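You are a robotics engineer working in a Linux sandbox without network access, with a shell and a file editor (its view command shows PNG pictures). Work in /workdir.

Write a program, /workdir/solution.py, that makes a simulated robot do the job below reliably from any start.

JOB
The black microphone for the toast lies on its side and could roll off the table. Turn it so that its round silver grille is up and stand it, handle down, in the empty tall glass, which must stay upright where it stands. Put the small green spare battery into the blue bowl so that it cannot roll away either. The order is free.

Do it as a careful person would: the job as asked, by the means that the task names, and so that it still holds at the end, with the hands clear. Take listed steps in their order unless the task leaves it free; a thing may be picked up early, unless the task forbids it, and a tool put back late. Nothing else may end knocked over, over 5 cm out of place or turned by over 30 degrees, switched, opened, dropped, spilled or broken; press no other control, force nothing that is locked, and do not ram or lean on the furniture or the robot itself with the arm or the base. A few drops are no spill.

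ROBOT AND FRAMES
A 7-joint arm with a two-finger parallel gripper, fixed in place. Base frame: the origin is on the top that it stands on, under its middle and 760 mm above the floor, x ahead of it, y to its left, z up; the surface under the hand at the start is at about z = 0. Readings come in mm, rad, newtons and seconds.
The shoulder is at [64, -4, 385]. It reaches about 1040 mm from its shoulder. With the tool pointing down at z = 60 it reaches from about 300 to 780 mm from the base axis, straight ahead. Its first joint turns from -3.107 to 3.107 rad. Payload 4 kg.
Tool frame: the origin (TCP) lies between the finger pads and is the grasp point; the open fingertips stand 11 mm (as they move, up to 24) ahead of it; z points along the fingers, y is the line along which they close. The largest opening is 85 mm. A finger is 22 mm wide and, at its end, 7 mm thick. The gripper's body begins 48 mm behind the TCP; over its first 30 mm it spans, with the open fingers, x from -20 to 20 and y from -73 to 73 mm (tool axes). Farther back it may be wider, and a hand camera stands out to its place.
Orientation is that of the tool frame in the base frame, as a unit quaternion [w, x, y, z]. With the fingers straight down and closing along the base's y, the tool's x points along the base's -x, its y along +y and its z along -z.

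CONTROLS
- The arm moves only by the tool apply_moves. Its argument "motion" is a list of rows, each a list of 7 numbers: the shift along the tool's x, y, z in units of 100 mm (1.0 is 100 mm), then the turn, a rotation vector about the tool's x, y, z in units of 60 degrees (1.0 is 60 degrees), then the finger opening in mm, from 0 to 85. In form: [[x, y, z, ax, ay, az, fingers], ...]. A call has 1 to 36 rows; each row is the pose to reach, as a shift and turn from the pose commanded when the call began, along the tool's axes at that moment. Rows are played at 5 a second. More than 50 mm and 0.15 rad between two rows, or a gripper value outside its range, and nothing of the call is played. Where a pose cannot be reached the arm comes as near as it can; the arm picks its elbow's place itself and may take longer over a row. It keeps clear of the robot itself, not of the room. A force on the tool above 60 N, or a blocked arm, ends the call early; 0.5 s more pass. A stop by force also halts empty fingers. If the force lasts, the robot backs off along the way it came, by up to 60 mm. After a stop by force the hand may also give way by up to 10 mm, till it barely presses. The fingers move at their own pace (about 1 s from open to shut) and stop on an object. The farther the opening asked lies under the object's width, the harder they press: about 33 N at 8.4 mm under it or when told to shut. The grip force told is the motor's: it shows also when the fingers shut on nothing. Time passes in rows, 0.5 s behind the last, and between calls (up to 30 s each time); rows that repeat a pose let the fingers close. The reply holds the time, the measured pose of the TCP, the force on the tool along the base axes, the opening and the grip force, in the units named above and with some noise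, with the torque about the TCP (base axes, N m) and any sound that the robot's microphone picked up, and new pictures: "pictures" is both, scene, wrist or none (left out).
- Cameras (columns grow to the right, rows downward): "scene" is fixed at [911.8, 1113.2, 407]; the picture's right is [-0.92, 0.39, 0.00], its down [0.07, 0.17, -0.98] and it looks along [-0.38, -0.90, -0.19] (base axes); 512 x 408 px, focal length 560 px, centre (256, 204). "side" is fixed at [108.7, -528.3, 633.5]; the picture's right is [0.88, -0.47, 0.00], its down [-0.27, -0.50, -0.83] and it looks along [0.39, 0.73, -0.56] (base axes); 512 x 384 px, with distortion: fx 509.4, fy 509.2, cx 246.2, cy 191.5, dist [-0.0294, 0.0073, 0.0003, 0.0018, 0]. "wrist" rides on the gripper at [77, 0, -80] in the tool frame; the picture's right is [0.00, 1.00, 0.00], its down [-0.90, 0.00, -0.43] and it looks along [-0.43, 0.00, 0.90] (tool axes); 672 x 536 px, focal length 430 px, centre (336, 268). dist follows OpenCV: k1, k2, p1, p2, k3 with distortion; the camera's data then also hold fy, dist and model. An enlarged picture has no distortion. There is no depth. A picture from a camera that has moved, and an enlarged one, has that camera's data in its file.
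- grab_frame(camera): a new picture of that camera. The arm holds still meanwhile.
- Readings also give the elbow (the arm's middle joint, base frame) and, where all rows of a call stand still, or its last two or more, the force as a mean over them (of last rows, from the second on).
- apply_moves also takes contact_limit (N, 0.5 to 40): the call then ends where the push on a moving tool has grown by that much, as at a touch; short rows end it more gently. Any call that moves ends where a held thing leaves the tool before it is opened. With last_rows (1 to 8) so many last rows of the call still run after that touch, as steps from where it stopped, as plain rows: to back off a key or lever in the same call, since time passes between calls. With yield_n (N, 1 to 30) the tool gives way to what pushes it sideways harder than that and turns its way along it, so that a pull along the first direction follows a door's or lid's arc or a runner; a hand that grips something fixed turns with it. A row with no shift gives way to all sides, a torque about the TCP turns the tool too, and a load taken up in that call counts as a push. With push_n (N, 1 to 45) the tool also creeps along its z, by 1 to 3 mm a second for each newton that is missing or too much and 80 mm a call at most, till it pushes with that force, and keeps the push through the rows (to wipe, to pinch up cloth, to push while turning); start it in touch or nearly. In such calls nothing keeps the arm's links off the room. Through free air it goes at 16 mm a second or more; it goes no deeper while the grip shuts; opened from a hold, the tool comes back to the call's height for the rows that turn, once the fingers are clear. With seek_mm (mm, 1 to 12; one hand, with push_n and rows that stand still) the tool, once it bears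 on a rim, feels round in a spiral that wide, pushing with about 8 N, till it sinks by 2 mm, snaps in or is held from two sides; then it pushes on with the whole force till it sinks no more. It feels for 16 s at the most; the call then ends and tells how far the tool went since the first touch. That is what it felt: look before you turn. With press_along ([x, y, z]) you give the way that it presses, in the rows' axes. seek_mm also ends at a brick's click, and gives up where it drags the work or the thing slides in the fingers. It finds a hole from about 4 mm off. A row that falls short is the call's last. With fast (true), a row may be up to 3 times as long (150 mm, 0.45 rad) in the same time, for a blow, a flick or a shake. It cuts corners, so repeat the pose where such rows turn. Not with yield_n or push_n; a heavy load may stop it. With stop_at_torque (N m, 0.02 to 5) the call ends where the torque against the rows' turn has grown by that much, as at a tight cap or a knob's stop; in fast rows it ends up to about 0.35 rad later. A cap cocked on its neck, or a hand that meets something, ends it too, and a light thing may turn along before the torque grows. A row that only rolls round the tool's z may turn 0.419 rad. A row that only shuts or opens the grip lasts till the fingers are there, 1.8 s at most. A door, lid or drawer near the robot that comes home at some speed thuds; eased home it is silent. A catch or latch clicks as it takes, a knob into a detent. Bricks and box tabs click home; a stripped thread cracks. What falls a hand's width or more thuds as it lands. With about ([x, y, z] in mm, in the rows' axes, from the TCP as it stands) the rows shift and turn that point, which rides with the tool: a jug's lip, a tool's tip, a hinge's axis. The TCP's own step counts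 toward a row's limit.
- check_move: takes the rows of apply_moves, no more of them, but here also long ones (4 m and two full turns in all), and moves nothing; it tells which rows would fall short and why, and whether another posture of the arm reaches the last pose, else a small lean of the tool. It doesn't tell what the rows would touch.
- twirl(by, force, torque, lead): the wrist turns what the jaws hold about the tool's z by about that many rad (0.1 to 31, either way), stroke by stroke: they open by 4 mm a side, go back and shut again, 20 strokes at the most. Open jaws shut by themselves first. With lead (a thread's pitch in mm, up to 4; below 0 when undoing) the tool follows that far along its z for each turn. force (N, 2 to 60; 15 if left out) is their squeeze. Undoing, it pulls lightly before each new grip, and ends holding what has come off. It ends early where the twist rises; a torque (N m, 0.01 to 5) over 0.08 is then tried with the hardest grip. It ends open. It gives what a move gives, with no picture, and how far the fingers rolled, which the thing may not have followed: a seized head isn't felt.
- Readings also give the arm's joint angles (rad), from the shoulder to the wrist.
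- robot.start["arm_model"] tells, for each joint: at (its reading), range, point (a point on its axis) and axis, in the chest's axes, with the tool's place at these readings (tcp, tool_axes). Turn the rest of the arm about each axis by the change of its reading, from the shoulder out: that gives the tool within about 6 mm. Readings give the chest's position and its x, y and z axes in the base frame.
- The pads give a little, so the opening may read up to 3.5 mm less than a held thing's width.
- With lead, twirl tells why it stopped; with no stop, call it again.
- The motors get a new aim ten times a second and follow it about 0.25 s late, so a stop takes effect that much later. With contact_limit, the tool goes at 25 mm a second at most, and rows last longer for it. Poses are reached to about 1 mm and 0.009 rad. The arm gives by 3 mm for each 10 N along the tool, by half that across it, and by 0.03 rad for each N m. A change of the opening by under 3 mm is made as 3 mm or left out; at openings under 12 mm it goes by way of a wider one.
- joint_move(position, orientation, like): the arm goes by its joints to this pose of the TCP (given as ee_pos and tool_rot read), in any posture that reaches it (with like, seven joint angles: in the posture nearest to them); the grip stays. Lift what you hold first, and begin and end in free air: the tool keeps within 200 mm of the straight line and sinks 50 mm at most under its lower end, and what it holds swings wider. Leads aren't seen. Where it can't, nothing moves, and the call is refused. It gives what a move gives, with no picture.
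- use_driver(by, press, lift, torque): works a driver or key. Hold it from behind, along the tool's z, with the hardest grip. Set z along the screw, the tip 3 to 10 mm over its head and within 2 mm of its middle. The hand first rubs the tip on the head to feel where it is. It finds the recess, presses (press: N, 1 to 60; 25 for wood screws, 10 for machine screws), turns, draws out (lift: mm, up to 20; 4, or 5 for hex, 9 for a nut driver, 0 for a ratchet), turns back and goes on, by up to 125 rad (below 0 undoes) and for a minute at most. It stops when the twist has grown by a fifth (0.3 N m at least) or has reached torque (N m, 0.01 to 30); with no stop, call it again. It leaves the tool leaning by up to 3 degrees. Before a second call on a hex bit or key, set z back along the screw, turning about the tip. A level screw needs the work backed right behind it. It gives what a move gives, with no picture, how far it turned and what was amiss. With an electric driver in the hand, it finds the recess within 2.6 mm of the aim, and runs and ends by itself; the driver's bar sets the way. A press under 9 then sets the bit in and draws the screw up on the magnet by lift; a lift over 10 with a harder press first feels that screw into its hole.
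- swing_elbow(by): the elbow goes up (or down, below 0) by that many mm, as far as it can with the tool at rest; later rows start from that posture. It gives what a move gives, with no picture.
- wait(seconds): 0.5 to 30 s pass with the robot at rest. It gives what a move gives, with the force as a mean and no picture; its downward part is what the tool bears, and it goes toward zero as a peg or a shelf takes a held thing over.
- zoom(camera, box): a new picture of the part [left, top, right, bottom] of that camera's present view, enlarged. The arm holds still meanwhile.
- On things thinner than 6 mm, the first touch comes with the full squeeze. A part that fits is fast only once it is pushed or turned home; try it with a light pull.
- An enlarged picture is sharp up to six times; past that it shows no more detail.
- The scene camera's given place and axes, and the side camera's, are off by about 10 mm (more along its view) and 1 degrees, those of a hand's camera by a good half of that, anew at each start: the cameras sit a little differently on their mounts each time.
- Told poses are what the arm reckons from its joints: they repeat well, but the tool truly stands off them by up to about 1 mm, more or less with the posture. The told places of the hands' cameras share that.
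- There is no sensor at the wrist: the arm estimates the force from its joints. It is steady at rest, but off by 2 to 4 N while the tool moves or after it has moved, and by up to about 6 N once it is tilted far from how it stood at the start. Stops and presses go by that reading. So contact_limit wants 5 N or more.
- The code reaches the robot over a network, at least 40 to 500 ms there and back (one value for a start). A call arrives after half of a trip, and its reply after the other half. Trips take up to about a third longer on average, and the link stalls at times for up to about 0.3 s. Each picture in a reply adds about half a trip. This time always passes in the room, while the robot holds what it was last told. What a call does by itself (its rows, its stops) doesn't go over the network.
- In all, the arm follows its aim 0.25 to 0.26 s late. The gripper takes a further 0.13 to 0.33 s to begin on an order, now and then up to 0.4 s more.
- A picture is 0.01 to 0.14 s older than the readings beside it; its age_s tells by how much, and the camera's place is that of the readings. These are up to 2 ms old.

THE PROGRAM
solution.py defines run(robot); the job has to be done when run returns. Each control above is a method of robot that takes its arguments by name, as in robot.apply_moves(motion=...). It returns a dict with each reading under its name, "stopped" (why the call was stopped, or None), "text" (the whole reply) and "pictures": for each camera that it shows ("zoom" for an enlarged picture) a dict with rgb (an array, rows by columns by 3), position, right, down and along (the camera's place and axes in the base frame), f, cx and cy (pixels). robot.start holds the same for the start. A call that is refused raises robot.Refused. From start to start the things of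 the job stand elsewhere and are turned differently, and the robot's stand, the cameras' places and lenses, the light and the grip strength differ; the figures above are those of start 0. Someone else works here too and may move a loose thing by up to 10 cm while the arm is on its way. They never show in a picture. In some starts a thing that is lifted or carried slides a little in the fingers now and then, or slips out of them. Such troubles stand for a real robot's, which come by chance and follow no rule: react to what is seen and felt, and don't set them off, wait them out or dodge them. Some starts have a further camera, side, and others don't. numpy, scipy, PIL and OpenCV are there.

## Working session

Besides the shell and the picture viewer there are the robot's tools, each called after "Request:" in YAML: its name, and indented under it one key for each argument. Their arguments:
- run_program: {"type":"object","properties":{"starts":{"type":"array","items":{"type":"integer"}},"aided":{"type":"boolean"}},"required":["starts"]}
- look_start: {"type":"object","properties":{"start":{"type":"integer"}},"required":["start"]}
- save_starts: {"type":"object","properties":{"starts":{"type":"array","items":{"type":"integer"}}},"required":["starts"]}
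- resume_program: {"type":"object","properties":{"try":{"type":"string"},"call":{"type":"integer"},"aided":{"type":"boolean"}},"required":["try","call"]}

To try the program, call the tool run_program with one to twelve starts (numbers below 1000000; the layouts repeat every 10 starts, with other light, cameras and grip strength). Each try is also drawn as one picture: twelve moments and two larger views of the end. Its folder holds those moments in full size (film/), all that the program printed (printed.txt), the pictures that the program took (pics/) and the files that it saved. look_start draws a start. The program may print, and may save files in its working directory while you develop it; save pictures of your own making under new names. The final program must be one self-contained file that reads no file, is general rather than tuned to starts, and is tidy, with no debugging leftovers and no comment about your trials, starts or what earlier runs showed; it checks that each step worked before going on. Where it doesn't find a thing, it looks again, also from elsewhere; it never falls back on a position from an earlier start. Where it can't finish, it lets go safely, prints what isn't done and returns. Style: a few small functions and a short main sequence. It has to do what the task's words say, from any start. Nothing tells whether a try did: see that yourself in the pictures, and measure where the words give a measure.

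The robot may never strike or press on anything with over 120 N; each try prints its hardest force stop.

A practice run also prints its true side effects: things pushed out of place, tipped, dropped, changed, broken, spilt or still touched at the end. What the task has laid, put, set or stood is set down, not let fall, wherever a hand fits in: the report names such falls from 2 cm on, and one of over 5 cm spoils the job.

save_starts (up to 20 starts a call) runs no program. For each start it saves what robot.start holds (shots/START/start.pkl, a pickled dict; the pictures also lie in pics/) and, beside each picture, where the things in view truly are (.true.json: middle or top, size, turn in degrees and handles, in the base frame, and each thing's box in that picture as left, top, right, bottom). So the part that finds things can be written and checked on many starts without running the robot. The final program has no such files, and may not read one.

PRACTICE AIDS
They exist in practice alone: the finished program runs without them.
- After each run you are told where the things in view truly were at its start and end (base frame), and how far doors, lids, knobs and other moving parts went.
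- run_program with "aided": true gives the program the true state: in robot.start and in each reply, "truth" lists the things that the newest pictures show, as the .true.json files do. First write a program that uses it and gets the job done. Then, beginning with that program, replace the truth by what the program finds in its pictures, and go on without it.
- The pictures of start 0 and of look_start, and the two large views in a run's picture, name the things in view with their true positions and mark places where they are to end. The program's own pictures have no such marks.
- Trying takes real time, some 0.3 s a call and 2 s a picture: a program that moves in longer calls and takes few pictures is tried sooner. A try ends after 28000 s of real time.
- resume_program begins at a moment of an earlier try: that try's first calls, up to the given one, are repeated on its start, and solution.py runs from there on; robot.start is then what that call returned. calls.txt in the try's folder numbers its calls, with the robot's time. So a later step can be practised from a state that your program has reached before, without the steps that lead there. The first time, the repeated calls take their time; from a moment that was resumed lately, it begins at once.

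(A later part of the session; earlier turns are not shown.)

```bash
cd /workdir && wc -l dev/main.py && cat dev/main.py
```

```text
745 dev/main.py
"""Put the spare battery into the blue bowl and stand the microphone in the tall glass.

Everything is found with the wrist camera. Lengths are in mm and angles in rad,
in the base frame unless said otherwise.
"""
from collections import namedtuple
from contextlib import suppress
from functools import cache

import cv2
import numpy as np
from scipy.optimize import least_squares
from scipy.signal import find_peaks
from scipy.spatial.transform import Rotation

UP = np.array([0, 0, 1.0])

# The robot.
SHOULDER = np.array([60, 0, 385.0])
UPPER_ARM, FOREARM, HAND = 421.0, 314.5, 309.5
JOINT_LIMITS = np.array([3.05, 2.2, 3.05, 2.53, 3.05, 2.04, 3.05])
CAMERA = np.array([77.3, 0, -79])  # in the tool frame
CAMERA_DOWN = 0.445  # tool pitch at which the camera looks straight down
STAND = [(x, y, 100, 25) for x in np.linspace(-70, 102, 6) for y in np.linspace(-110, 197, 10)]
TRAVEL_Z = 260

# The things.
RIM_RADIUS, RIM_Z, GLASS_FLOOR = 29.4, 134.5, 11
HANDLE_LENGTH = 161
GRIP_AT = 146  # from the handle's end: the fingers stay just above the rim
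GRIP_RADIUS, HANDLE_TAPER = 17.25, 0.0127
GRIP_DEPTH = 8  # from the TCP to the handle's axis
GRIP_PITCH = 0.49  # a slanted grip keeps the wrist above the glass when the microphone is upright

# Rings of overview pictures: camera radius, camera height, azimuths in degrees.
SURVEYS = ((440, 560, (76, 38, 0, -38, -76)),
           (600, 470, (-90, -60, -30, 0, 30, 60)),
           (320, 520, (57, 19, -19, -57, -95)))
ATTEMPTS = 4


class Setback(Exception):
    """A step did not work."""


class Refusal(Setback):
    """The robot would not make a move."""


class Slip(Setback):
    """The held thing has left the fingers."""


# Geometry

class Pose(namedtuple("Pose", "position rotation")):
    def carry(self, points):
        """Tool frame to base frame."""
        return self.position + points @ self.rotation.T

    def shifted(self, shift):
        return Pose(self.position + shift, self.rotation)

    def at_height(self, z):
        return Pose(at_height(self.position, z), self.rotation)


def unit(vector):
    return np.asarray(vector) / np.linalg.norm(vector)


def heading(yaw):
    return np.array([np.cos(yaw), np.sin(yaw), 0])


def azimuth(point):
    return np.arctan2(point[1], point[0] - SHOULDER[0])


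def at_height(point, z):
    return np.append(point[:2], z)


def apart(a, b):
    return np.linalg.norm((a - b)[..., :2], axis=-1)


def grid(centre, half, step):
    ticks = step * np.arange(-(half // step), half // step + 1)
    x, y = np.meshgrid(ticks, ticks)
    return np.dstack([x, y, 0 * x]) + centre


def block(*spans):
    return np.stack(np.meshgrid(*(np.linspace(*span, 7) for span in spans)), -1).reshape(-1, 3)


def tool_pose(yaw, pitch, local, place):
    """The pose that brings the tool point `local` to `place`.

    The camera's side faces `yaw`; `pitch` swings the fingers from straight down toward that side.
    """
    rotation = Rotation.from_euler("ZYZ", [yaw, np.pi - pitch, np.pi]).as_matrix()
    return Pose(place - rotation @ local, rotation)


def posture(pose):
    """(room to the nearest joint limit, joint angles) of the best elbow-up posture for a pose."""
    wrist = pose.position - HAND * pose.rotation[:, 2] - SHOULDER
    reach = np.linalg.norm(wrist)
    if not UPPER_ARM - FOREARM < reach < UPPER_ARM + FOREARM:
        return -1, None
    q4 = np.arccos((reach ** 2 - UPPER_ARM ** 2 - FOREARM ** 2) / (2 * UPPER_ARM * FOREARM))
    lean = np.arccos(wrist[2] / reach) - np.arctan2(FOREARM * np.sin(q4), UPPER_ARM + FOREARM * np.cos(q4))
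    flange = Rotation.from_matrix(pose.rotation) * Rotation.from_euler("z", np.pi)
    options = []
    for swivel in (0, -0.25, 0.25, -0.5, 0.5):
        upper = Rotation.from_rotvec(unit(wrist) * swivel) * Rotation.from_euler(
            "ZY", [np.arctan2(wrist[1], wrist[0]), lean])
        q1, q2, q3 = upper.as_euler("ZYZ")
        if abs(q3) > np.pi / 2:
            q1, q2, q3 = q1 - np.sign(q1) * np.pi, -q2, q3 - np.sign(q3) * np.pi
        q5, q6, q7 = ((upper * Rotation.from_euler("y", q4)).inv() * flange).as_euler("ZYZ")
        if abs(q5) > 2 and q6 < 0.8:
            q5, q6, q7 = q5 - np.sign(q5) * np.pi, -q6, q7 - np.sign(q7) * np.pi
        joints = np.array([q1, q2, -q3, q4, -q5, q6, -q7])
        options.append((min(*(JOINT_LIMITS - abs(joints)), np.clip(q6, 0.2, 0.5)) - 0.3 * abs(swivel), joints))
    return max(options, key=lambda option: option[0])


def room(pose):
    return posture(pose)[0]


def fingers(opening):
    """Points of the two fingers with their links, in the tool frame."""
    inner, tip = opening / 2 - 1, 24 - 13 * (opening / 85) ** 3
    finger = np.vstack([block((-12, 12), (inner, inner + 10), (-30, tip)),
                        block((-14, 14), (inner, inner + 33), (-48, tip - 42))])
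    return finger, finger * [1, -1, 1]


def ease(pose, opening, obstacles):
    """How well the hand can come down to a pose: 1 with room to spare, below 0 not at all.

    Obstacles are upright cylinders (x, y, top, radius).
    """
    body = [block((-20, 20), (-73, 73), (-80, -48)), block((-42, 42), (-42, 42), (-200, -80)),
            block((55, 95), (-30, 30), (-100, -62))]
    hand = pose.carry(np.vstack([*fingers(opening), *body]))[:, None]
    things = np.array(STAND + obstacles)
    gap = np.maximum(apart(hand, things[:, :3]) - things[:, 3], hand[..., 2] - things[:, 2]).min()
    return min(1, gap / 20, room(pose) / 0.3, room(pose.at_height(max(TRAVEL_Z, pose.position[2] + 170))) / 0.3)


def easiest(options, rate):
    """The best rated option; of nearly equal ones the first."""
    ratings = np.array([rate(option) for option in options])
    if ratings.max() < 0:
        raise Setback("there is no room for the hand")
    return options[np.argmax(ratings * np.linspace(1, 0.8, len(options)))]


# Seeing

def ramp(value, zero, one):
    return np.clip((value - zero) / (one - zero), 0, 1)


def green(r, g, b):
    return ramp((g - np.maximum(r, b)) / (g + 15), 0.18, 0.28)


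def blue(r, g, b):
    return ramp((b - r) / (b + 15), 0.10, 0.18) * ramp((b - g) / (b + 15), 0.02, 0.08)


def black(r, g, b):
    return ramp(g, 95, 70) * ramp(np.maximum(g - r, (r - g) / 2) / (g + 15), 0.22, 0.12)


# A coloured patch as seen from above, and the least score that counts as a find.
Shape = namedtuple("Shape", "name colour z length width corner least")
BATTERY = Shape("battery", green, 9, 40, 14, 2, 0.35)
BOWL = Shape("bowl", blue, 60, 136, 136, 68, 0.55)
HANDLE = Shape("microphone", black, 27, HANDLE_LENGTH, 35, 3, 0.66)

Sighting = namedtuple("Sighting", "score place yaw")


class Camera:
    """What all wrist pictures share: the mount's error (mm, degrees) and the colour balance."""

    def __init__(self):
        self.mount = np.zeros(6)
        self.gain = np.ones(3)


class View:
    """A wrist picture, with the tool's pose and opening at that time."""

    def __init__(self, picture, camera, tool, opening):
        self.picture, self.camera, self.tool, self.opening = picture, camera, tool, opening
        self.centre = np.array([picture["cx"], picture["cy"]]) - 0.5

    @property
    def rgb(self):
        return (self.picture["rgb"] * self.camera.gain).astype(np.float32)

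    @property
    def eye(self):
        told = np.column_stack([self.picture[key] for key in ("right", "down", "along")])
        shift, turn = np.split(self.camera.mount, 2)
        return Pose(self.picture["position"] + told @ shift,
                    told @ Rotation.from_rotvec(turn, degrees=True).as_matrix())

    def project(self, points):
        local = (points - self.eye.position) @ self.eye.rotation
        return self.centre + self.picture["f"] * local[..., :2] / np.maximum(local[..., 2:], 1)

    def ray(self, pixel):
        return self.eye.rotation @ np.append((pixel - self.centre) / self.picture["f"], 1)

    def on_plane(self, pixel, z):
        start, ray = self.eye.position, self.ray(pixel)
        return start + ray * (z - start[2]) / ray[2]

    def colours(self, points):
        return np.moveaxis(sample(self.rgb, self.project(points)), -1, 0)

    def shows(self, points):
        """Which points are in the picture and not behind a finger."""
        free = np.pad(np.ones(np.array(self.picture["rgb"].shape[:2]) - 2, np.uint8), 1)
        for finger in fingers(self.opening):
            outline = cv2.convexHull(self.project(self.tool.carry(finger)).astype(np.int32))
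            cv2.fillConvexPoly(free, outline, 0)
        return sample(free, self.project(points)) > 0


def sample(image, pixels):
    return cv2.remap(image, pixels.astype(np.float32), None, cv2.INTER_LINEAR, borderMode=cv2.BORDER_REPLICATE)


def best(sightings):
    return max(sightings, key=lambda sighting: sighting.score)


def summit(scores, points, yaw=0):
    return Sighting(scores.max(), points.reshape(-1, 3)[scores.argmax()], yaw)


def stencil(shape, yaw, step):
    """A filter that gives the mean inside the shape less the mean around it."""
    points = grid(0, shape.length / 2 + 14, step)
    along = abs(points @ heading(yaw)) - shape.length / 2 + shape.corner
    across = abs(points @ heading(yaw + np.pi / 2)) - shape.width / 2 + shape.corner
    outside = np.hypot(np.maximum(along, 0), np.maximum(across, 0)) - shape.corner
    body = ramp(outside, step / 2, -step / 2)
    border = (outside < 10) * (1 - body)
    return body / body.sum() - border / border.sum()


def match(view, shape, centre, reach, step, yaws):
    points = grid(at_height(centre, shape.z), reach + shape.length / 2 + 14, step)
    colour = np.where(view.shows(points), shape.colour(*view.colours(points)), 0.25).astype(np.float32)
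    near = apart(points, centre) < reach
    return best(summit(near * cv2.filter2D(colour, -1, stencil(shape, yaw, step)), points, yaw)
                for yaw in (yaws if shape.length > shape.width else [0]))


def locate(view, shape, centre, reach):
    """The best match within reach of a point. The microphone's yaw points away from its grille."""
    rough = match(view, shape, centre, reach, 2.0, np.arange(0, np.pi, 0.09))
    seen = match(view, shape, rough.place, 8, 0.7, rough.yaw + np.linspace(-0.1, 0.1, 15))
    if shape is not HANDLE:
        return seen

    def grille_behind(yaw):
        middle = seen.place - heading(yaw) * (HANDLE_LENGTH / 2 + 28)
        points = grid(middle, 45, 1.0)
        return ring_scores(view, points, 25, 2.5)[apart(points, middle) < 8].max()

    return seen._replace(yaw=max(seen.yaw, seen.yaw + np.pi, key=grille_behind))


def ring_scores(view, points, radius=RIM_RADIUS, width=1.3):
    """How well the edges, faint or strong, follow a level circle round each point of a grid."""
    step = points[0, 1, 0] - points[0, 0, 0]
    grey = cv2.GaussianBlur(view.colours(points).mean(0), (0, 0), 0.7)
    gx, gy = cv2.Sobel(grey, -1, 1, 0), cv2.Sobel(grey, -1, 0, 1)
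    grain = np.median(cv2.Sobel(cv2.GaussianBlur(view.rgb.mean(2), (0, 0), 0.7), -1, 1, 0) ** 2)
    power = gx * gx + gy * gy + 12 * grain + 0.1
    x, y, _ = np.moveaxis(grid(0, radius + 3 * width + step, step), 2, 0)
    ring = np.exp(-0.5 * ((np.hypot(x, y) - radius) / width) ** 2)
    ring, twice = ring / ring.sum(), 2 * np.arctan2(y, x)
    return (cv2.filter2D((gx * gx - gy * gy) / power, -1, ring * np.cos(twice))
            + cv2.filter2D(2 * gx * gy / power, -1, ring * np.sin(twice)))


def locate_rim(view, centre, reach):
    points = grid(centre, reach + 38, 0.5)
    scores = np.max([ring_scores(view, points, RIM_RADIUS * scale) for scale in (0.96, 1, 1.04)], 0)
    scores *= apart(points, centre) < reach
    top = summit(scores, points)
    weights = (apart(points, top.place) < 3) * np.maximum(scores - 0.8 * top.score, 1e-9)
    return top._replace(place=np.average(points, (0, 1), weights)) if top.score > 0 else top


def likely_rims(views, count):
    """The places at the rim's height where the views agree most on a ring."""
    points = grid(at_height(SHOULDER, RIM_Z), 800, 1.25)
    slack = cv2.getStructuringElement(cv2.MORPH_ELLIPSE, (11, 11))
    votes = 0
    for view in views:
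        off_bowl = 1 - cv2.blur(blue(*view.colours(points)), (48, 48))
        votes += view.shows(points) * (off_bowl * cv2.dilate(ring_scores(view, points), slack) - 0.15)
    for _ in range(count):
        place = summit(votes, points).place
        votes *= apart(points, place) > 50
        yield place


def calibrate(camera, close, distant, rim):
    """Fit the camera's mount so that all views agree on the rim. Gives the rim, or None if they do not."""
    before = camera.mount
    for reach in (22, 5):
        sightings = [(view, locate_rim(view, rim, reach)) for view in close + distant]
        marks = [(view, view.project(seen.place)) for view, seen in sightings if seen.score > 0.3]

        def errors(guess):
            camera.mount = guess[:6]
            misses = [(view.on_plane(pixel, RIM_Z)[:2] - guess[6:]) * 500 / np.linalg.norm(view.eye.position - rim)
                      for view, pixel in marks]
            return np.concatenate([*misses, guess[:3] / 5, guess[3:6] / 0.6])

        fit = least_squares(errors, np.append(camera.mount, rim[:2]), loss="soft_l1", f_scale=1.5)
        camera.mount, rim = fit.x[:6], at_height(fit.x[6:], RIM_Z)
    if all(seen.score > 0.35 for _, seen in sightings[:len(close)]) and abs(fit.fun[:2 * len(close)]).max() < 3:
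        return rim
    camera.mount = before
    return None


def dark_edge(view, side):
    """The row of pixels where the held handle's black ends on the left (-1) or right (1)."""
    rgb = cv2.GaussianBlur(view.rgb, (0, 0), 1)
    rise = np.maximum(side * cv2.Sobel(rgb @ np.float32([-1, 2, 0]), -1, 1, 0) / 8, 0)
    inside = np.roll(black(*np.moveaxis(rgb, -1, 0)), 7 * side, 1)
    edges = inside * rise / (cv2.dilate(rise, np.ones((1, 13))) + 3)
    rows = np.arange(5, 290, 3.0)
    offset, slope = (part.reshape(-1, 1) for part in np.mgrid[40:95:0.25, -0.03:0.16:0.002])
    columns = view.project(view.tool.position)[0] + side * (offset + slope * (rows - rows[-1]))
    lines = np.stack(np.broadcast_arrays(columns, rows), -1)
    scores = sample(edges, lines).mean(1)
    if scores.max() < 0.3:
        raise Setback("the handle is not seen in the fingers")
    return lines[scores.argmax()]


def handle_edge(view, side):
    """Two pixels on the handle's outline, which may lie beyond the black: a glancing facet looks light."""
    shifts = np.arange(-3, 26, 0.25)
    lines = dark_edge(view, side) + shifts[:, None, None] * [side, 0]
    slopes = np.linalg.norm(cv2.Sobel(cv2.GaussianBlur(view.rgb, (0, 0), 0.6), -1, 1, 0), axis=2)
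    profile = np.percentile(sample(slopes, lines), 35, axis=1)
    peaks, _ = find_peaks(profile, prominence=2.5 * np.median(profile))
    return lines[max(peaks, default=abs(shifts).argmin()), [0, -1]]


def measure_hold(view):
    """How the microphone sits in the fingers: its slant from the tool's x, and its end in the tool frame.
< truncated lines 374-401 >
...art, 85
        self.taken_from = None  # where the held thing was grasped

    @property
    def pose(self):
        rotation = Rotation.from_quat(self.reading["tool_rot"], scalar_first=True).as_matrix()
        return Pose(np.array(self.reading["ee_pos"], float), rotation)

    @property
    def opening(self):
        return self.reading["opening"]

    def command(self, control, **arguments):
        """Run a control, and check that a held thing is still held."""
        try:
            self.reading = control(**arguments)
        except self.robot.Refused as refusal:
            raise Refusal(f"a move was refused: {refusal}") from None
        if self.taken_from and self.reading["stopped"]:  # give emptied fingers the time to shut
            self.reading = {**self.robot.wait(seconds=1), "stopped": self.reading["stopped"]}
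        if self.taken_from and self.opening < 8:
            self.taken_from = None
            raise Slip("it slipped out of the fingers")

    def check_arrival(self, goal):
        turn = Rotation.from_matrix(self.pose.rotation.T @ goal.rotation).magnitude()
        if np.linalg.norm(self.pose.position - goal.position) > 8 or turn > 0.08:
            raise Setback(f"the hand did not arrive: {self.reading['stopped'] or 'out of reach'}")

    def move(self, goal, step=30, touch=None):
        """Go in a straight line. With `touch` (N), stop at such a push and tell whether there was one."""
        shift = (goal.position - self.pose.position) @ self.pose.rotation
        turn = Rotation.from_matrix(self.pose.rotation.T @ goal.rotation).as_rotvec()
        count = int(min(36, 1 + max(np.linalg.norm(shift) / step, np.linalg.norm(turn) / 0.1)))
        whole = np.append(shift / 100, turn / np.radians(60))
        rows = [(whole * row / count).tolist() + [float(self.grip)] for row in range(1, count + 1)]
        self.command(self.robot.apply_moves, motion=rows, **({"contact_limit": touch} if touch else {}))
        if touch and self.reading["stopped"]:
            return True
        self.check_arrival(goal)
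        return False

    def rise(self, z=TRAVEL_Z):
        if self.pose.position[2] < z - 5:
            self.move(self.pose.at_height(z))

    def travel(self, goal):
        """Go through free air, changing the posture as needed. If no way is found, start off straight."""
        margin, joints = posture(goal)
        if margin < 0:
            raise Setback("a place is out of reach")
        turn = Rotation.from_matrix(goal.rotation).as_quat(scalar_first=True)
        for _ in range(ATTEMPTS):
            try:
                self.command(self.robot.joint_move, position=goal.position.tolist(), orientation=turn.tolist(),
                             like=joints.tolist())
                break
            except Refusal:
                self.move(self.pose.shifted((goal.position - self.pose.position) / 3 + UP * 50))
        self.check_arrival(goal)

        self.grip = opening
        self.command(self.robot.apply_moves, motion=[[0, 0, 0, 0, 0, 0, float(opening)]] * 2)

    def let_go(self, wider):
        """Open the fingers by that much and draw them straight back."""
        self.taken_from = None
        self.set_grip(min(85, self.opening + wider))
        self.move(self.pose.shifted(-130 * self.pose.rotation[:, 2]), step=15)

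    def look(self):
        picture = self.robot.grab_frame(camera="wrist")["pictures"]["wrist"]
        return View(picture, self.camera, self.pose, self.opening)

    def look_from(self, poses):
        self.travel(easiest(poses, lambda pose: min(1, room(pose) / 0.35)))
        return self.look()


# Searching

class Table:
    """What is known of the table: the overview pictures, and the middle of the glass's rim."""

    def __init__(self, arm):
        self.arm = arm
        self.arm.set_grip(85)
        self.balance_colours(self.survey(SURVEYS[0]))
        self.rim = self.find_glass()

    @cache
    def survey(self, ring):
        radius, z, azimuths = ring
        places = [at_height(SHOULDER, z) + heading(yaw) * radius for yaw in np.radians(azimuths)]
        return [self.arm.look_from([tool_pose(azimuth(place), CAMERA_DOWN, CAMERA, place)]) for place in places]

    @cache
    def sighting(self, shape, ring):
        return best(locate(view, shape, view.eye.position, 450) for view in self.survey(ring))

    def balance_colours(self, views):
        white = np.percentile([view.picture["rgb"] for view in views], 95, axis=(0, 1, 2))
        self.arm.camera.gain = 220 / white

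    def look_at_rim(self, rim, side, distance):
        aim = CAMERA + distance * unit([-0.26, -0.3 * side, 0.97])
        return self.arm.look_from([tool_pose(azimuth(rim) + side * turn, pitch, aim, rim)
                                   for pitch in (0.26, 0, 0.5, -0.18) for turn in (1.4, 1.0, 0.5)])

    def find_glass(self):
        """Check the likely places from three sides, which also calibrates the camera."""
        views = []
        for ring, count in zip(SURVEYS, (1, 3, 6)):
            views += self.survey(ring)
            for guess in likely_rims(views, count):
                with suppress(Setback):
                    above = self.look_at_rim(guess, 0, 320)
                    seen = locate_rim(above, guess, 130)
                    if seen.score > 0.4:
                        close = [above] + [self.look_at_rim(seen.place, side, 240) for side in (-1, 1)]
                        rim = calibrate(self.arm.camera, close, views, seen.place)
                        if rim is not None:
                            return rim
        raise Setback("the glass was not found")

    def find(self, shape):
        for ring in SURVEYS:
            if self.sighting(shape, ring).score > shape.least:
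                return self.sighting(shape, ring)
        raise Setback(f"the {shape.name} was not found")

    def obstacles(self, *shapes):
        """The glass and those of the given things that the overview shows, as upright cylinders."""
        cylinders = [(*self.rim, RIM_RADIUS + 2)]
        for shape in shapes:
            seen = self.sighting(shape, SURVEYS[0])
            if seen.score > shape.least:
                cylinders += ([(*seen.place, shape.width / 2)] if shape is BOWL else
                              [(*at_height(seen.place + heading(seen.yaw) * along, 50), 25)
                               for along in range(-115, 80, 20)])
        return cylinders


def find_again(view, shape, last):
    """Find a thing in a new view, allowing for its having been moved."""
    seen = locate(view, shape, last.place, 140)
    if seen.score < shape.least:
        raise Setback(f"the {shape.name} is no longer where it was")
    if shape is BATTERY and np.cos(seen.yaw - last.yaw) < 0:
        return seen._replace(yaw=seen.yaw + np.pi)
    return seen


def has_moved(seen, last):
    return apart(seen.place, last.place) > 15 or np.cos(seen.yaw - last.yaw) < np.cos(0.2)


# Handling

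class Grasp(namedtuple("Grasp", "along z turn pitch depth opening width")):
    """A grasp `along` a thing's axis at height z, `depth` ahead of the TCP, where it is `width` wide."""

    def pose(self, seen):
        place = at_height(seen.place + heading(seen.yaw) * self.along, self.z)
        return tool_pose(seen.yaw + self.turn, self.pitch, UP * self.depth, place)


BATTERY_GRASPS = [Grasp(0, 7 + 8 * abs(pitch), turn + flip, pitch, 20, 36 + 22 * abs(turn), 14)
                  for turn in (0, 0.3, -0.3, 0.55, -0.55) for pitch in (0, 0.25, -0.25, 0.5, 0.7)
                  for flip in (0, np.pi)]
BATTERY_GRASPS += [Grasp(0, 7 + 8 * abs(pitch), turn, pitch, 18, 74, 50)  # end to end
                   for pitch in (0, 0.25, -0.25, 0.5) for turn in (np.pi / 2, -np.pi / 2)]
HANDLE_GRASPS = [Grasp(HANDLE_LENGTH / 2 - GRIP_AT, 23, turn, pitch, GRIP_DEPTH, 70, 36)
                 for pitch in (GRIP_PITCH, 0.3, 0.65, 0.1) for turn in (0, 0.15, -0.15, 0.3, -0.3)]


def approach(arm, shape, seen, grasps, obstacles):
    """Come down over a thing until two looks in a row show it at rest. Gives the grasp and its pose."""
    def rate(grasp):
        return ease(grasp.pose(seen), grasp.opening, obstacles)

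    for _ in range(ATTEMPTS):
        grasp = easiest(grasps, rate)
        arm.travel(grasp.pose(seen).at_height(TRAVEL_Z))
        arm.set_grip(grasp.opening)
        last, seen = seen, find_again(arm.look(), shape, seen)
        if not has_moved(seen, last) and rate(grasp) >= 0:
            arm.move(grasp.pose(seen).at_height(150))
            last, seen = seen, find_again(arm.look(), shape, seen)
            if not has_moved(seen, last):
                return grasp, grasp.pose(seen)
            arm.rise()
    raise Setback(f"the {shape.name} does not keep still")


def pick_up(arm, shape, seen, grasps, obstacles):
    grasp, pose = approach(arm, shape, seen, grasps, obstacles)
    arm.move(pose.shifted(UP * 50))
    arm.move(pose, step=10, touch=10)
    arm.set_grip(0)
    if abs(arm.opening - grasp.width) > 4:
        raise Setback(f"the fingers missed the {shape.name}")
    arm.taken_from = arm.pose
    arm.move(arm.pose.shifted(UP * 20), step=5)
    arm.rise()
    return grasp


def carry_to_bowl(arm, bowl, grasp, obstacles):
    """Bring the battery over the bowl, about level. Gives the bowl and the pose that is just below its floor."""
    def bottom(way):
        turn, pitch = way
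        return tool_pose(azimuth(bowl.place) + turn, pitch, UP * grasp.depth, at_height(bowl.place, 0))

    ways = [(turn, pitch) for pitch in (min(grasp.pitch, 0.25), 0, 0.25, 0.4) for turn in (0, -0.8, 0.8, -1.6, 1.6)]
    for _ in range(ATTEMPTS):
        way = easiest(ways, lambda way: ease(bottom(way), grasp.width + 16, obstacles))
        arm.travel(bottom(way).at_height(TRAVEL_Z))
        last, bowl = bowl, find_again(arm.look(), BOWL, bowl)
        if not has_moved(bowl, last):
            return bowl, bottom(way)
    raise Setback("the bowl does not keep still")


def lower_into_bowl(arm, bottom):
    arm.move(bottom.shifted(UP * 85))
    if arm.move(bottom.shifted(UP * 35), step=10, touch=6):
        raise Setback("the hand caught on the bowl")
    if arm.opening > 30:  # any deeper, fingers this far apart would jam in the bowl as they open
        arm.move(bottom.shifted(UP * 25), step=3, touch=6)
    elif not arm.move(bottom, step=3, touch=6):
        raise Setback("the battery did not meet the bowl's floor")


def in_bowl(battery, bowl):
    return apart(battery.place, bowl.place) < 50


def stow_battery(arm, table):
    bowl, battery = table.find(BOWL), table.find(BATTERY)
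    if in_bowl(battery, bowl):
        return
    grasp = pick_up(arm, BATTERY, battery, BATTERY_GRASPS, table.obstacles(BOWL, HANDLE))
    bowl, bottom = carry_to_bowl(arm, bowl, grasp, table.obstacles())
    lower_into_bowl(arm, bottom)
    arm.let_go(16)
    arm.move(bottom.at_height(TRAVEL_Z))
    view = arm.look()
    if not in_bowl(find_again(view, BATTERY, bowl), find_again(view, BOWL, bowl)):
        raise Setback("the battery is not in the bowl")


def upright(hold, yaw, place):
    """The pose that holds the microphone upright with its end at a place."""
    slant, end = hold
    return tool_pose(yaw, slant - np.pi / 2, end, place)


def relocate_rim(arm, rim, yaw):
    """Look down at the glass past the held handle, from one side or else from another."""
    for way in (yaw, azimuth(rim)):
        behind = rim + UP * 280 - heading(way) * 45
        poses = [tool_pose(way, GRIP_PITCH, CAMERA, behind + heading(way + np.pi / 2) * side) for side in (120, -120)]
        for pose in sorted((pose for pose in poses if room(pose) > 0.1), key=room, reverse=True):
            view = arm.look_from([pose])
            for reach, least in ((8, 0.35), (130, 0.4)):
                seen = locate_rim(view, rim, reach)
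                if seen.score > least:
                    return seen.place, view
    raise Setback("the glass is no longer where it was")


def carry_to_glass(arm, table):
    """Bring the microphone next to the glass. Gives the hold and the side from which to put it in."""
    obstacles, hold = table.obstacles(BOWL)[1:], measure_hold(arm.look())
    turns = np.radians([-90, -75, -105, -60, -120, -45, -135, 90, 75, 105, 60, 120, 45, 135])
    for _ in range(ATTEMPTS):
        floor = at_height(table.rim, GLASS_FLOOR)
        yaw = easiest(azimuth(floor) + turns, lambda yaw: ease(upright(hold, yaw, floor), 85, obstacles))
        rim, view = relocate_rim(arm, table.rim, yaw)
        hold = measure_hold(view)
        if apart(rim, table.rim) < 5:
            return hold, yaw
        table.rim = rim
    raise Setback("the glass does not keep still")


def lower_into_glass(arm, rim, hold, yaw):
    arm.travel(upright(hold, yaw, rim + UP * 45))
    for height in (25, 12):
        hold = measure_hold(arm.look())
        arm.move(upright(hold, yaw, rim + UP * height))
    floor = upright(hold, yaw, at_height(rim, GLASS_FLOOR))
    if arm.move(floor.shifted(UP * 35), step=15, touch=6):
        raise Setback("the handle caught on the glass")
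    if not in_glass(arm.look(), rim):
        raise Setback("the handle is not seen in the glass")
    if not arm.move(floor.shifted(-UP * 20), step=2, touch=6):
        raise Setback("the handle did not meet the glass's floor")


def stand_microphone(arm, table):
    pick_up(arm, HANDLE, table.find(HANDLE), HANDLE_GRASPS, table.obstacles(BOWL))
    hold, yaw = carry_to_glass(arm, table)
    with suppress(Slip):  # it may have slid home by itself: the look below tells
        lower_into_glass(arm, table.rim, hold, yaw)
    arm.let_go(85)
    home = upright(hold, yaw, at_height(table.rim, GLASS_FLOOR))
    arm.move(home.shifted(-130 * home.rotation[:, 2]))
    if not in_glass(arm.look(), table.rim):
        raise Setback("the microphone is not seen standing in the glass")
    arm.rise(330)


def back_off(arm):
    """Put a held thing down where it came from, and go up clear of everything."""
    source = arm.taken_from
    if source:
        with suppress(Setback):
            arm.rise(340)
            arm.travel(source.at_height(340))
            arm.move(source.at_height(140))
    if arm.taken_from:
        with suppress(Setback):
            arm.move(arm.pose.at_height(source.position[2]), step=10, touch=8)
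    with suppress(Setback):
        arm.let_go(30)
    with suppress(Setback):
        arm.rise(340)


def run(robot):
    arm, table = Arm(robot), None
    for job, name in ((stow_battery, "battery into the bowl"), (stand_microphone, "microphone into the glass")):
        for _ in range(ATTEMPTS):
            try:
                table = table or Table(arm)
                job(arm, table)
                print(f"Done: {name}.")
                break
            except Setback as setback:
                print(f"Setback: {setback}.")
                back_off(arm)
                table = None
        else:
            print(f"NOT DONE: {name}.")
```

```bash
cd /workdir && cat dev/hooks.py && echo ------- && cat dev/faults.py && ls
```

```text
# ---- development hooks ----
import pickle as _pk, inspect as _in, time as _tm
_LOG=[]; _T={}; _F=open('dbg.txt','w'); _LAST={}
np.set_printoptions(precision=1,suppress=True,linewidth=220)
def _p(*a): print(*a,file=_F,flush=True)
def _who(): return '<'.join(f.function for f in _in.stack()[2:6] if not f.function.startswith('_') and f.function not in('run','<listcomp>','<lambda>'))
def _note(r):
    for t in r.get('truth') or []:
        _T[t['name']]=t
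        if t['name'] in('microphone','aa battery','small bowl','tall glass'):
            c=np.array(t['centre'])
            if t['name'] in _LAST and np.linalg.norm(c-_LAST[t['name']])>2: _p('   TRUE',t['name'],_LAST[t['name']],'->',c,t['yaw'],t['tilt'])
            _LAST[t['name']]=c
_cmd=Arm.command
def _command(self,control,**kw):
    try: _cmd(self,control,**kw)
    finally:
        r=self.reading; _note(r); _p(r['clock'],_who(),r['ee_pos'],'open',r['opening'],'F',r['ft_force'],'q',np.array(r['joint angles']),r['stopped'] or '')
Arm.command=_command
def _look(self):
    r=self.robot.grab_frame(camera='wrist'); _note(r)
    v=View(r['pictures']['wrist'],self.camera,self.pose,self.opening)
    _LOG.append(dict(tag=_who(),picture=v.picture,tool=tuple(v.tool),opening=v.opening,T=dict(_T),mount=self.camera.mount.copy(),gain=self.camera.gain.copy(),clock=self.reading['clock']))
    _p('   look',len(_LOG)-1,_who())
    return v
Arm.look=_look
def _wrap(name,show):
    f=globals()[name]
    def _g(*a,**k):
        r=f(*a,**k); _p('   =',name,show(a,r)); return r
    globals()[name]=_g
_s=lambda r:'%.2f %s %.1f'%(r.score,r.place,np.degrees(r.yaw))
_wrap('locate',lambda a,r:a[1].name+' '+_s(r))
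_wrap('locate_rim',lambda a,r:'%d '%a[2]+_s(r))
_wrap('calibrate',lambda a,r:'%s %s true %s'%(r,a[0].mount,_T.get('glass',{}).get('top')))
_wrap('measure_hold',lambda a,r:'%.1f %s'%(np.degrees(r[0]),r[1]))
_wrap('in_glass',lambda a,r:r)
_wrap('easiest',lambda a,r:'%s rated %.2f'%([i for i,o in enumerate(a[0]) if o is r or (np.isscalar(o) and o==r)],a[1](r)))
_run=run
def run(robot):
    _note(robot.start)
    try: _run(robot)
    finally: _pk.dump(_LOG,open('log2.pkl','wb'))
-------

# ---- fault injection (development only) ----
_LAY={(341,37):0,(515,-263):1,(321,174):2,(398,-287):3,(567,-352):4,(480,-303):5,(131,-209):6,(65,-255):7,(274,-146):8,(471,-136):9}
def _layout():
    g=_T.get('glass')
    return min(_LAY.items(),key=lambda kv:np.hypot(kv[0][0]-g['top'][0],kv[0][1]-g['top'][1]))[1] if g else -1
_done=set()
def _once(k,*lay):
    if _layout() in lay and k not in _done:
        _done.add(k); _p('!!! FAULT',k); return True
def _drop(arm):
    w=float(arm.opening+14)
    arm.robot.apply_moves(motion=[[0,0,0,0,0,0,w]]*4)
_pick=pick_up
def pick_up(arm,shape,seen,grasps,obstacles):
    if shape is BATTERY and _once('end grasp',9,3): grasps=grasps[50:]
    if _once('moved '+shape.name,8,6): seen=seen._replace(place=seen.place+(np.array([-70,65,0]) if _layout()==8 else np.array([60,-75,0])),yaw=seen.yaw+.5)
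    g=_pick(arm,shape,seen,grasps,obstacles)
    if _once('drop '+shape.name,0,5):
        if _layout()==5: arm.move(arm.pose.at_height(80))
        _drop(arm)
    return g
_ctb=carry_to_bowl
def carry_to_bowl(arm,bowl,*a):
    if _once('moved bowl',8,6): bowl=bowl._replace(place=bowl.place+np.array([-70,65,0]))
    return _ctb(arm,bowl,*a)
_ctg=carry_to_glass
def carry_to_glass(arm,table):
    if _once('moved glass',8,6): table.rim=table.rim+(np.array([70,-65,0]) if _layout()==8 else np.array([10,-30,0]))
    return _ctg(arm,table)
_ing=in_glass
def in_glass(*a):
    return False if _once('not in glass',9) else _ing(*a)
_lig=lower_into_glass
def lower_into_glass(arm,rim,hold,yaw):
    if _once('rim catch',3): rim=rim+heading(yaw+np.pi/2)*22
    return _lig(arm,rim,hold,yaw)
dev
lg.py
mont.py
pics
runs
shots
solution.py
start0
truth.py
v
```

```bash
cd /workdir && sed -n 368,405p dev/main.py; cat dev/main.py dev/hooks.py dev/faults.py > solution.py; python3 -c "import ast;ast.parse(open('solution.py').read())"
```

```text
def measure_hold(view):
    """How the microphone sits in the fingers: its slant from the tool's x, and its end in the tool frame.

    Each outline spans a plane with the camera, and the tapered handle touches both planes.
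    """
    rotation = view.tool.rotation
    eye = (view.eye.position - view.tool.position) @ rotation
    normals = [unit(np.cross(*map(view.ray, handle_edge(view, side)))) @ rotation for side in (-1, 1)]
    normals = [normal * np.sign(-normal @ eye) for normal in normals]
    along = unit(np.cross(*normals))
    axis = unit(np.linalg.solve([*normals, along * np.sign(along[0])], [-HANDLE_TAPER, -HANDLE_TAPER, 1]))
    gripped = eye + np.linalg.solve([*normals, axis], [GRIP_RADIUS, GRIP_RADIUS, axis @ (UP * GRIP_DEPTH - eye)])
    slant = np.arctan2(axis[2], axis[0])
    if abs(axis[1]) > 0.08 or np.linalg.norm(gripped - UP * GRIP_DEPTH) > 25 or not 0 < slant < 1.25:
        raise Setback("the microphone sits badly in the fingers")
    return slant, (gripped + axis * GRIP_AT) * [1, 0, 1]


def in_glass(view, rim):
    """Whether a view from the side shows the rim, with the handle upright in it."""
    axis = np.linspace(rim - UP * 10, rim + UP * 20, 50)[None]
    return locate_rim(view, rim, 8).score > 0.2 and black(*view.colours(axis)).mean() > 0.5


# Moving

class Arm:
    def __init__(self, robot):
        self.robot, self.camera = robot, Camera()
        self.reading, self.grip = robot.start, 85
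        self.taken_from = None  # where the held thing was grasped

    @property
    def pose(self):
        rotation = Rotation.from_quat(self.reading["tool_rot"], scalar_first=True).as_matrix()
        return Pose(np.array(self.reading["ee_pos"], float), rotation)
```

Request:
run_program:
  starts: [43,49,53,59]
  aided: true

```text
start 43: the program ran to its end; ended at 258 s after 107 calls; force stops 0; side effects: none; picture: runs/011_start43/film.png
truly, at the start (base frame, mm): microphone middle [401.0, 159.0, 21.0], turned 180.0 degrees; glass top [398.0, -287.0, 11.0], turned 105.0 degrees; aa battery middle [513.0, 195.0, 7.0], turned 35.0 degrees; small bowl middle [620.0, -30.0, 31.0], turned -90.0 degrees; tall glass middle [398.0, -287.0, 68.0], turned 105.0 degrees; fork middle [600.0, -303.0, 6.0], turned 93.0 degrees
truly, at the end (base frame, mm): microphone middle [399.0, -287.0, 120.0], turned 148.0 degrees; glass top [398.0, -287.0, 11.0], turned 105.0 degrees; aa battery middle [612.0, -29.0, 11.0], turned -93.0 degrees; small bowl middle [620.0, -30.0, 31.0], turned -90.0 degrees; tall glass middle [398.0, -287.0, 68.0], turned 105.0 degrees; fork middle [600.0, -303.0, 6.0], turned 93.0 degrees
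Done: battery into the bowl.
Setback: the handle caught on the glass.
Done: microphone into the glass.

start 49: the program ran to its end; ended at 255 s after 107 calls; force stops 0; side effects: none; picture: runs/011_start49/film.png
truly, at the start (base frame, mm): microphone middle [401.0, 209.0, 21.0], turned 180.0 degrees; glass top [471.0, -136.0, 11.0], turned 145.0 degrees; aa battery middle [461.0, 153.0, 7.0], turned -99.0 degrees; small bowl middle [620.0, 20.0, 31.0], turned -90.0 degrees; fork middle [301.0, 419.0, 6.0], turned -88.0 degrees; soup spoon middle [603.0, 420.0, 7.0], turned -90.0 degrees; sausage slice middle [115.0, 347.0, 13.0], turned -90.0 degrees
truly, at the end (base frame, mm): microphone middle [470.0, -136.0, 120.0], turned 171.0 degrees; glass top [471.0, -136.0, 11.0], turned 146.0 degrees; aa battery middle [625.0, 21.0, 11.0], turned 92.0 degrees; small bowl middle [620.0, 20.0, 31.0], turned -90.0 degrees; tall glass middle [471.0, -136.0, 68.0], turned 146.0 degrees; fork middle [600.0, -253.0, 6.0], turned 93.0 degrees
Done: battery into the bowl.
Setback: the handle is not seen in the glass.
Done: microphone into the glass.

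start 53: the program ran to its end; ended at 255 s after 108 calls; force stops 0; side effects: none; picture: runs/011_start53/film.png
truly, at the start (base frame, mm): microphone middle [401.0, 159.0, 21.0], turned 180.0 degrees; glass top [398.0, -287.0, 11.0], turned 105.0 degrees; aa battery middle [513.0, 195.0, 7.0], turned 35.0 degrees; small bowl middle [620.0, -30.0, 31.0], turned -90.0 degrees; fork middle [600.0, -303.0, 6.0], turned 93.0 degrees; tall glass middle [398.0, -287.0, 68.0], turned 105.0 degrees; boiled egg half middle [780.0, -252.0, 17.0], turned -111.0 degrees; soup plate middle [800.0, -263.0, 24.0], turned 98.0 degrees; glass charger plate middle [800.0, -260.0, 10.0], turned -141.0 degrees; sausage slice middle [810.0, -286.0, 13.0], turned -90.0 degrees
truly, at the end (base frame, mm): microphone middle [394.0, -293.0, 120.0], turned 149.0 degrees; glass top [398.0, -287.0, 11.0], turned 104.0 degrees; aa battery middle [617.0, -30.0, 11.0], turned -93.0 degrees; small bowl middle [620.0, -30.0, 31.0], turned -90.0 degrees; tall glass middle [398.0, -287.0, 68.0], turned 104.0 degrees; fork middle [600.0, -303.0, 6.0], turned 93.0 degrees
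Done: battery into the bowl.
Setback: the handle caught on the glass.
Done: microphone into the glass.

start 59: the program ran to its end; ended at 257 s after 107 calls; force stops 0; side effects: none; picture: runs/011_start59/film.png
truly, at the start (base frame, mm): microphone middle [401.0, 209.0, 21.0], turned 180.0 degrees; glass top [471.0, -136.0, 11.0], turned 145.0 degrees; aa battery middle [461.0, 153.0, 7.0], turned -99.0 degrees; small bowl middle [620.0, 20.0, 31.0], turned -90.0 degrees; fork middle [300.0, 419.0, 6.0], turned -88.0 degrees; sausage slice middle [115.0, 347.0, 13.0], turned -90.0 degrees; soup spoon middle [602.0, 420.0, 7.0], turned -90.0 degrees; soup plate middle [98.0, 371.0, 24.0], turned -1.0 degrees; glass charger plate middle [100.0, 370.0, 10.0], turned 96.0 degrees; boiled egg half middle [79.0, 373.0, 17.0], turned -98.0 degrees
truly, at the end (base frame, mm): microphone middle [471.0, -134.0, 120.0], turned 170.0 degrees; glass top [471.0, -136.0, 11.0], turned 146.0 degrees; aa battery middle [619.0, 20.0, 11.0], turned 92.0 degrees; small bowl middle [620.0, 20.0, 31.0], turned -90.0 degrees; tall glass middle [471.0, -136.0, 68.0], turned 146.0 degrees; fork middle [600.0, -253.0, 6.0], turned 93.0 degrees
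Done: battery into the bowl.
Setback: the handle is not seen in the glass.
Done: microphone into the glass.
```

View /workdir/runs/011_start53/film.png

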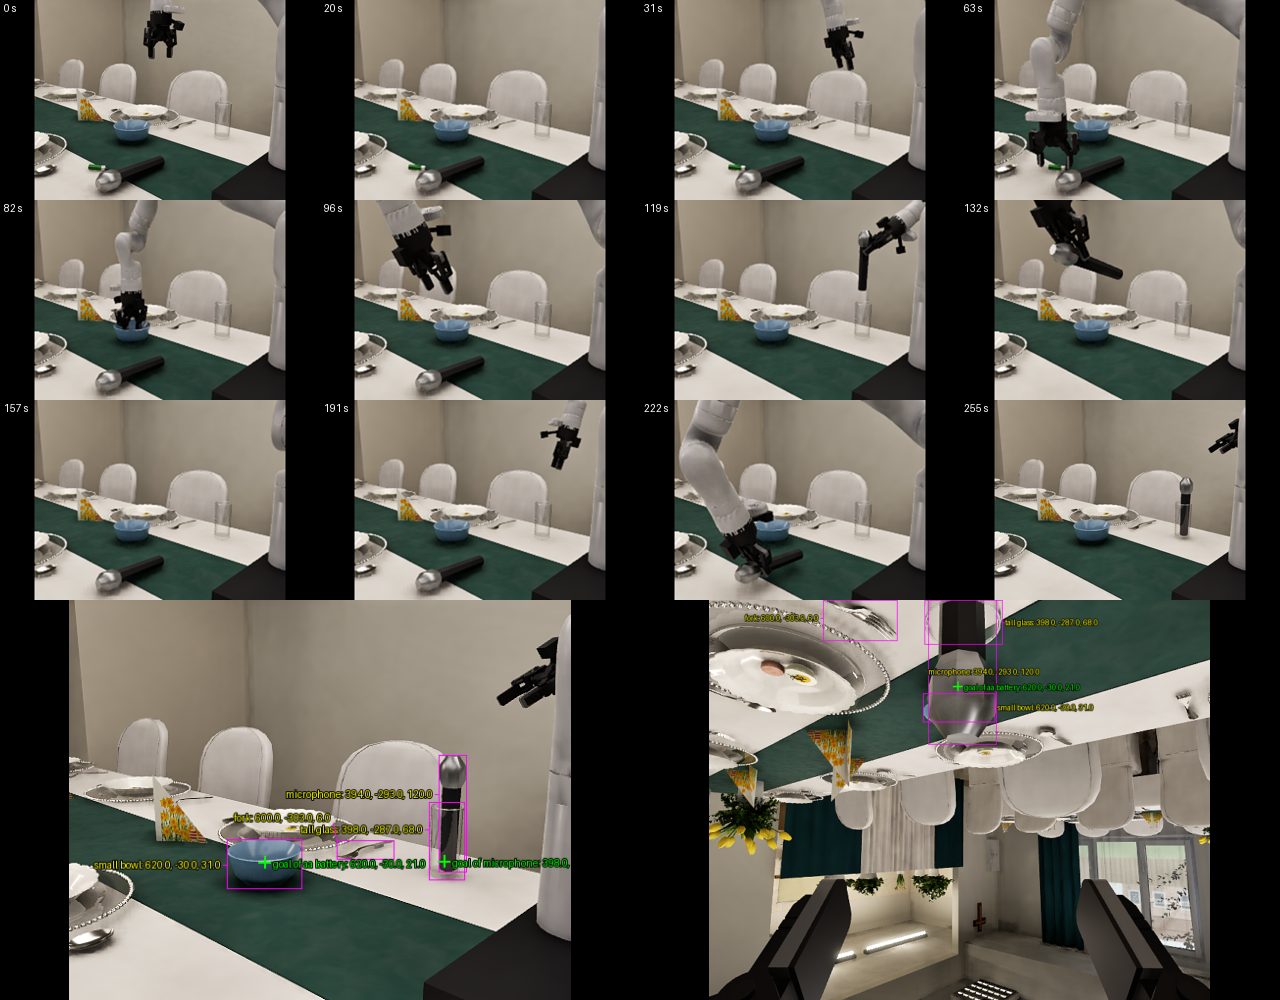

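```bash
cd /workdir && cp dev/main.py solution.py && wc -l solution.py && awk 'length>115{print FNR": "length}' solution.py; python3 -m pyflakes solution.py 2>&1 | head
```

```text
745 solution.py
614: 116
662: 118
python3.13: No module named pyflakes
```

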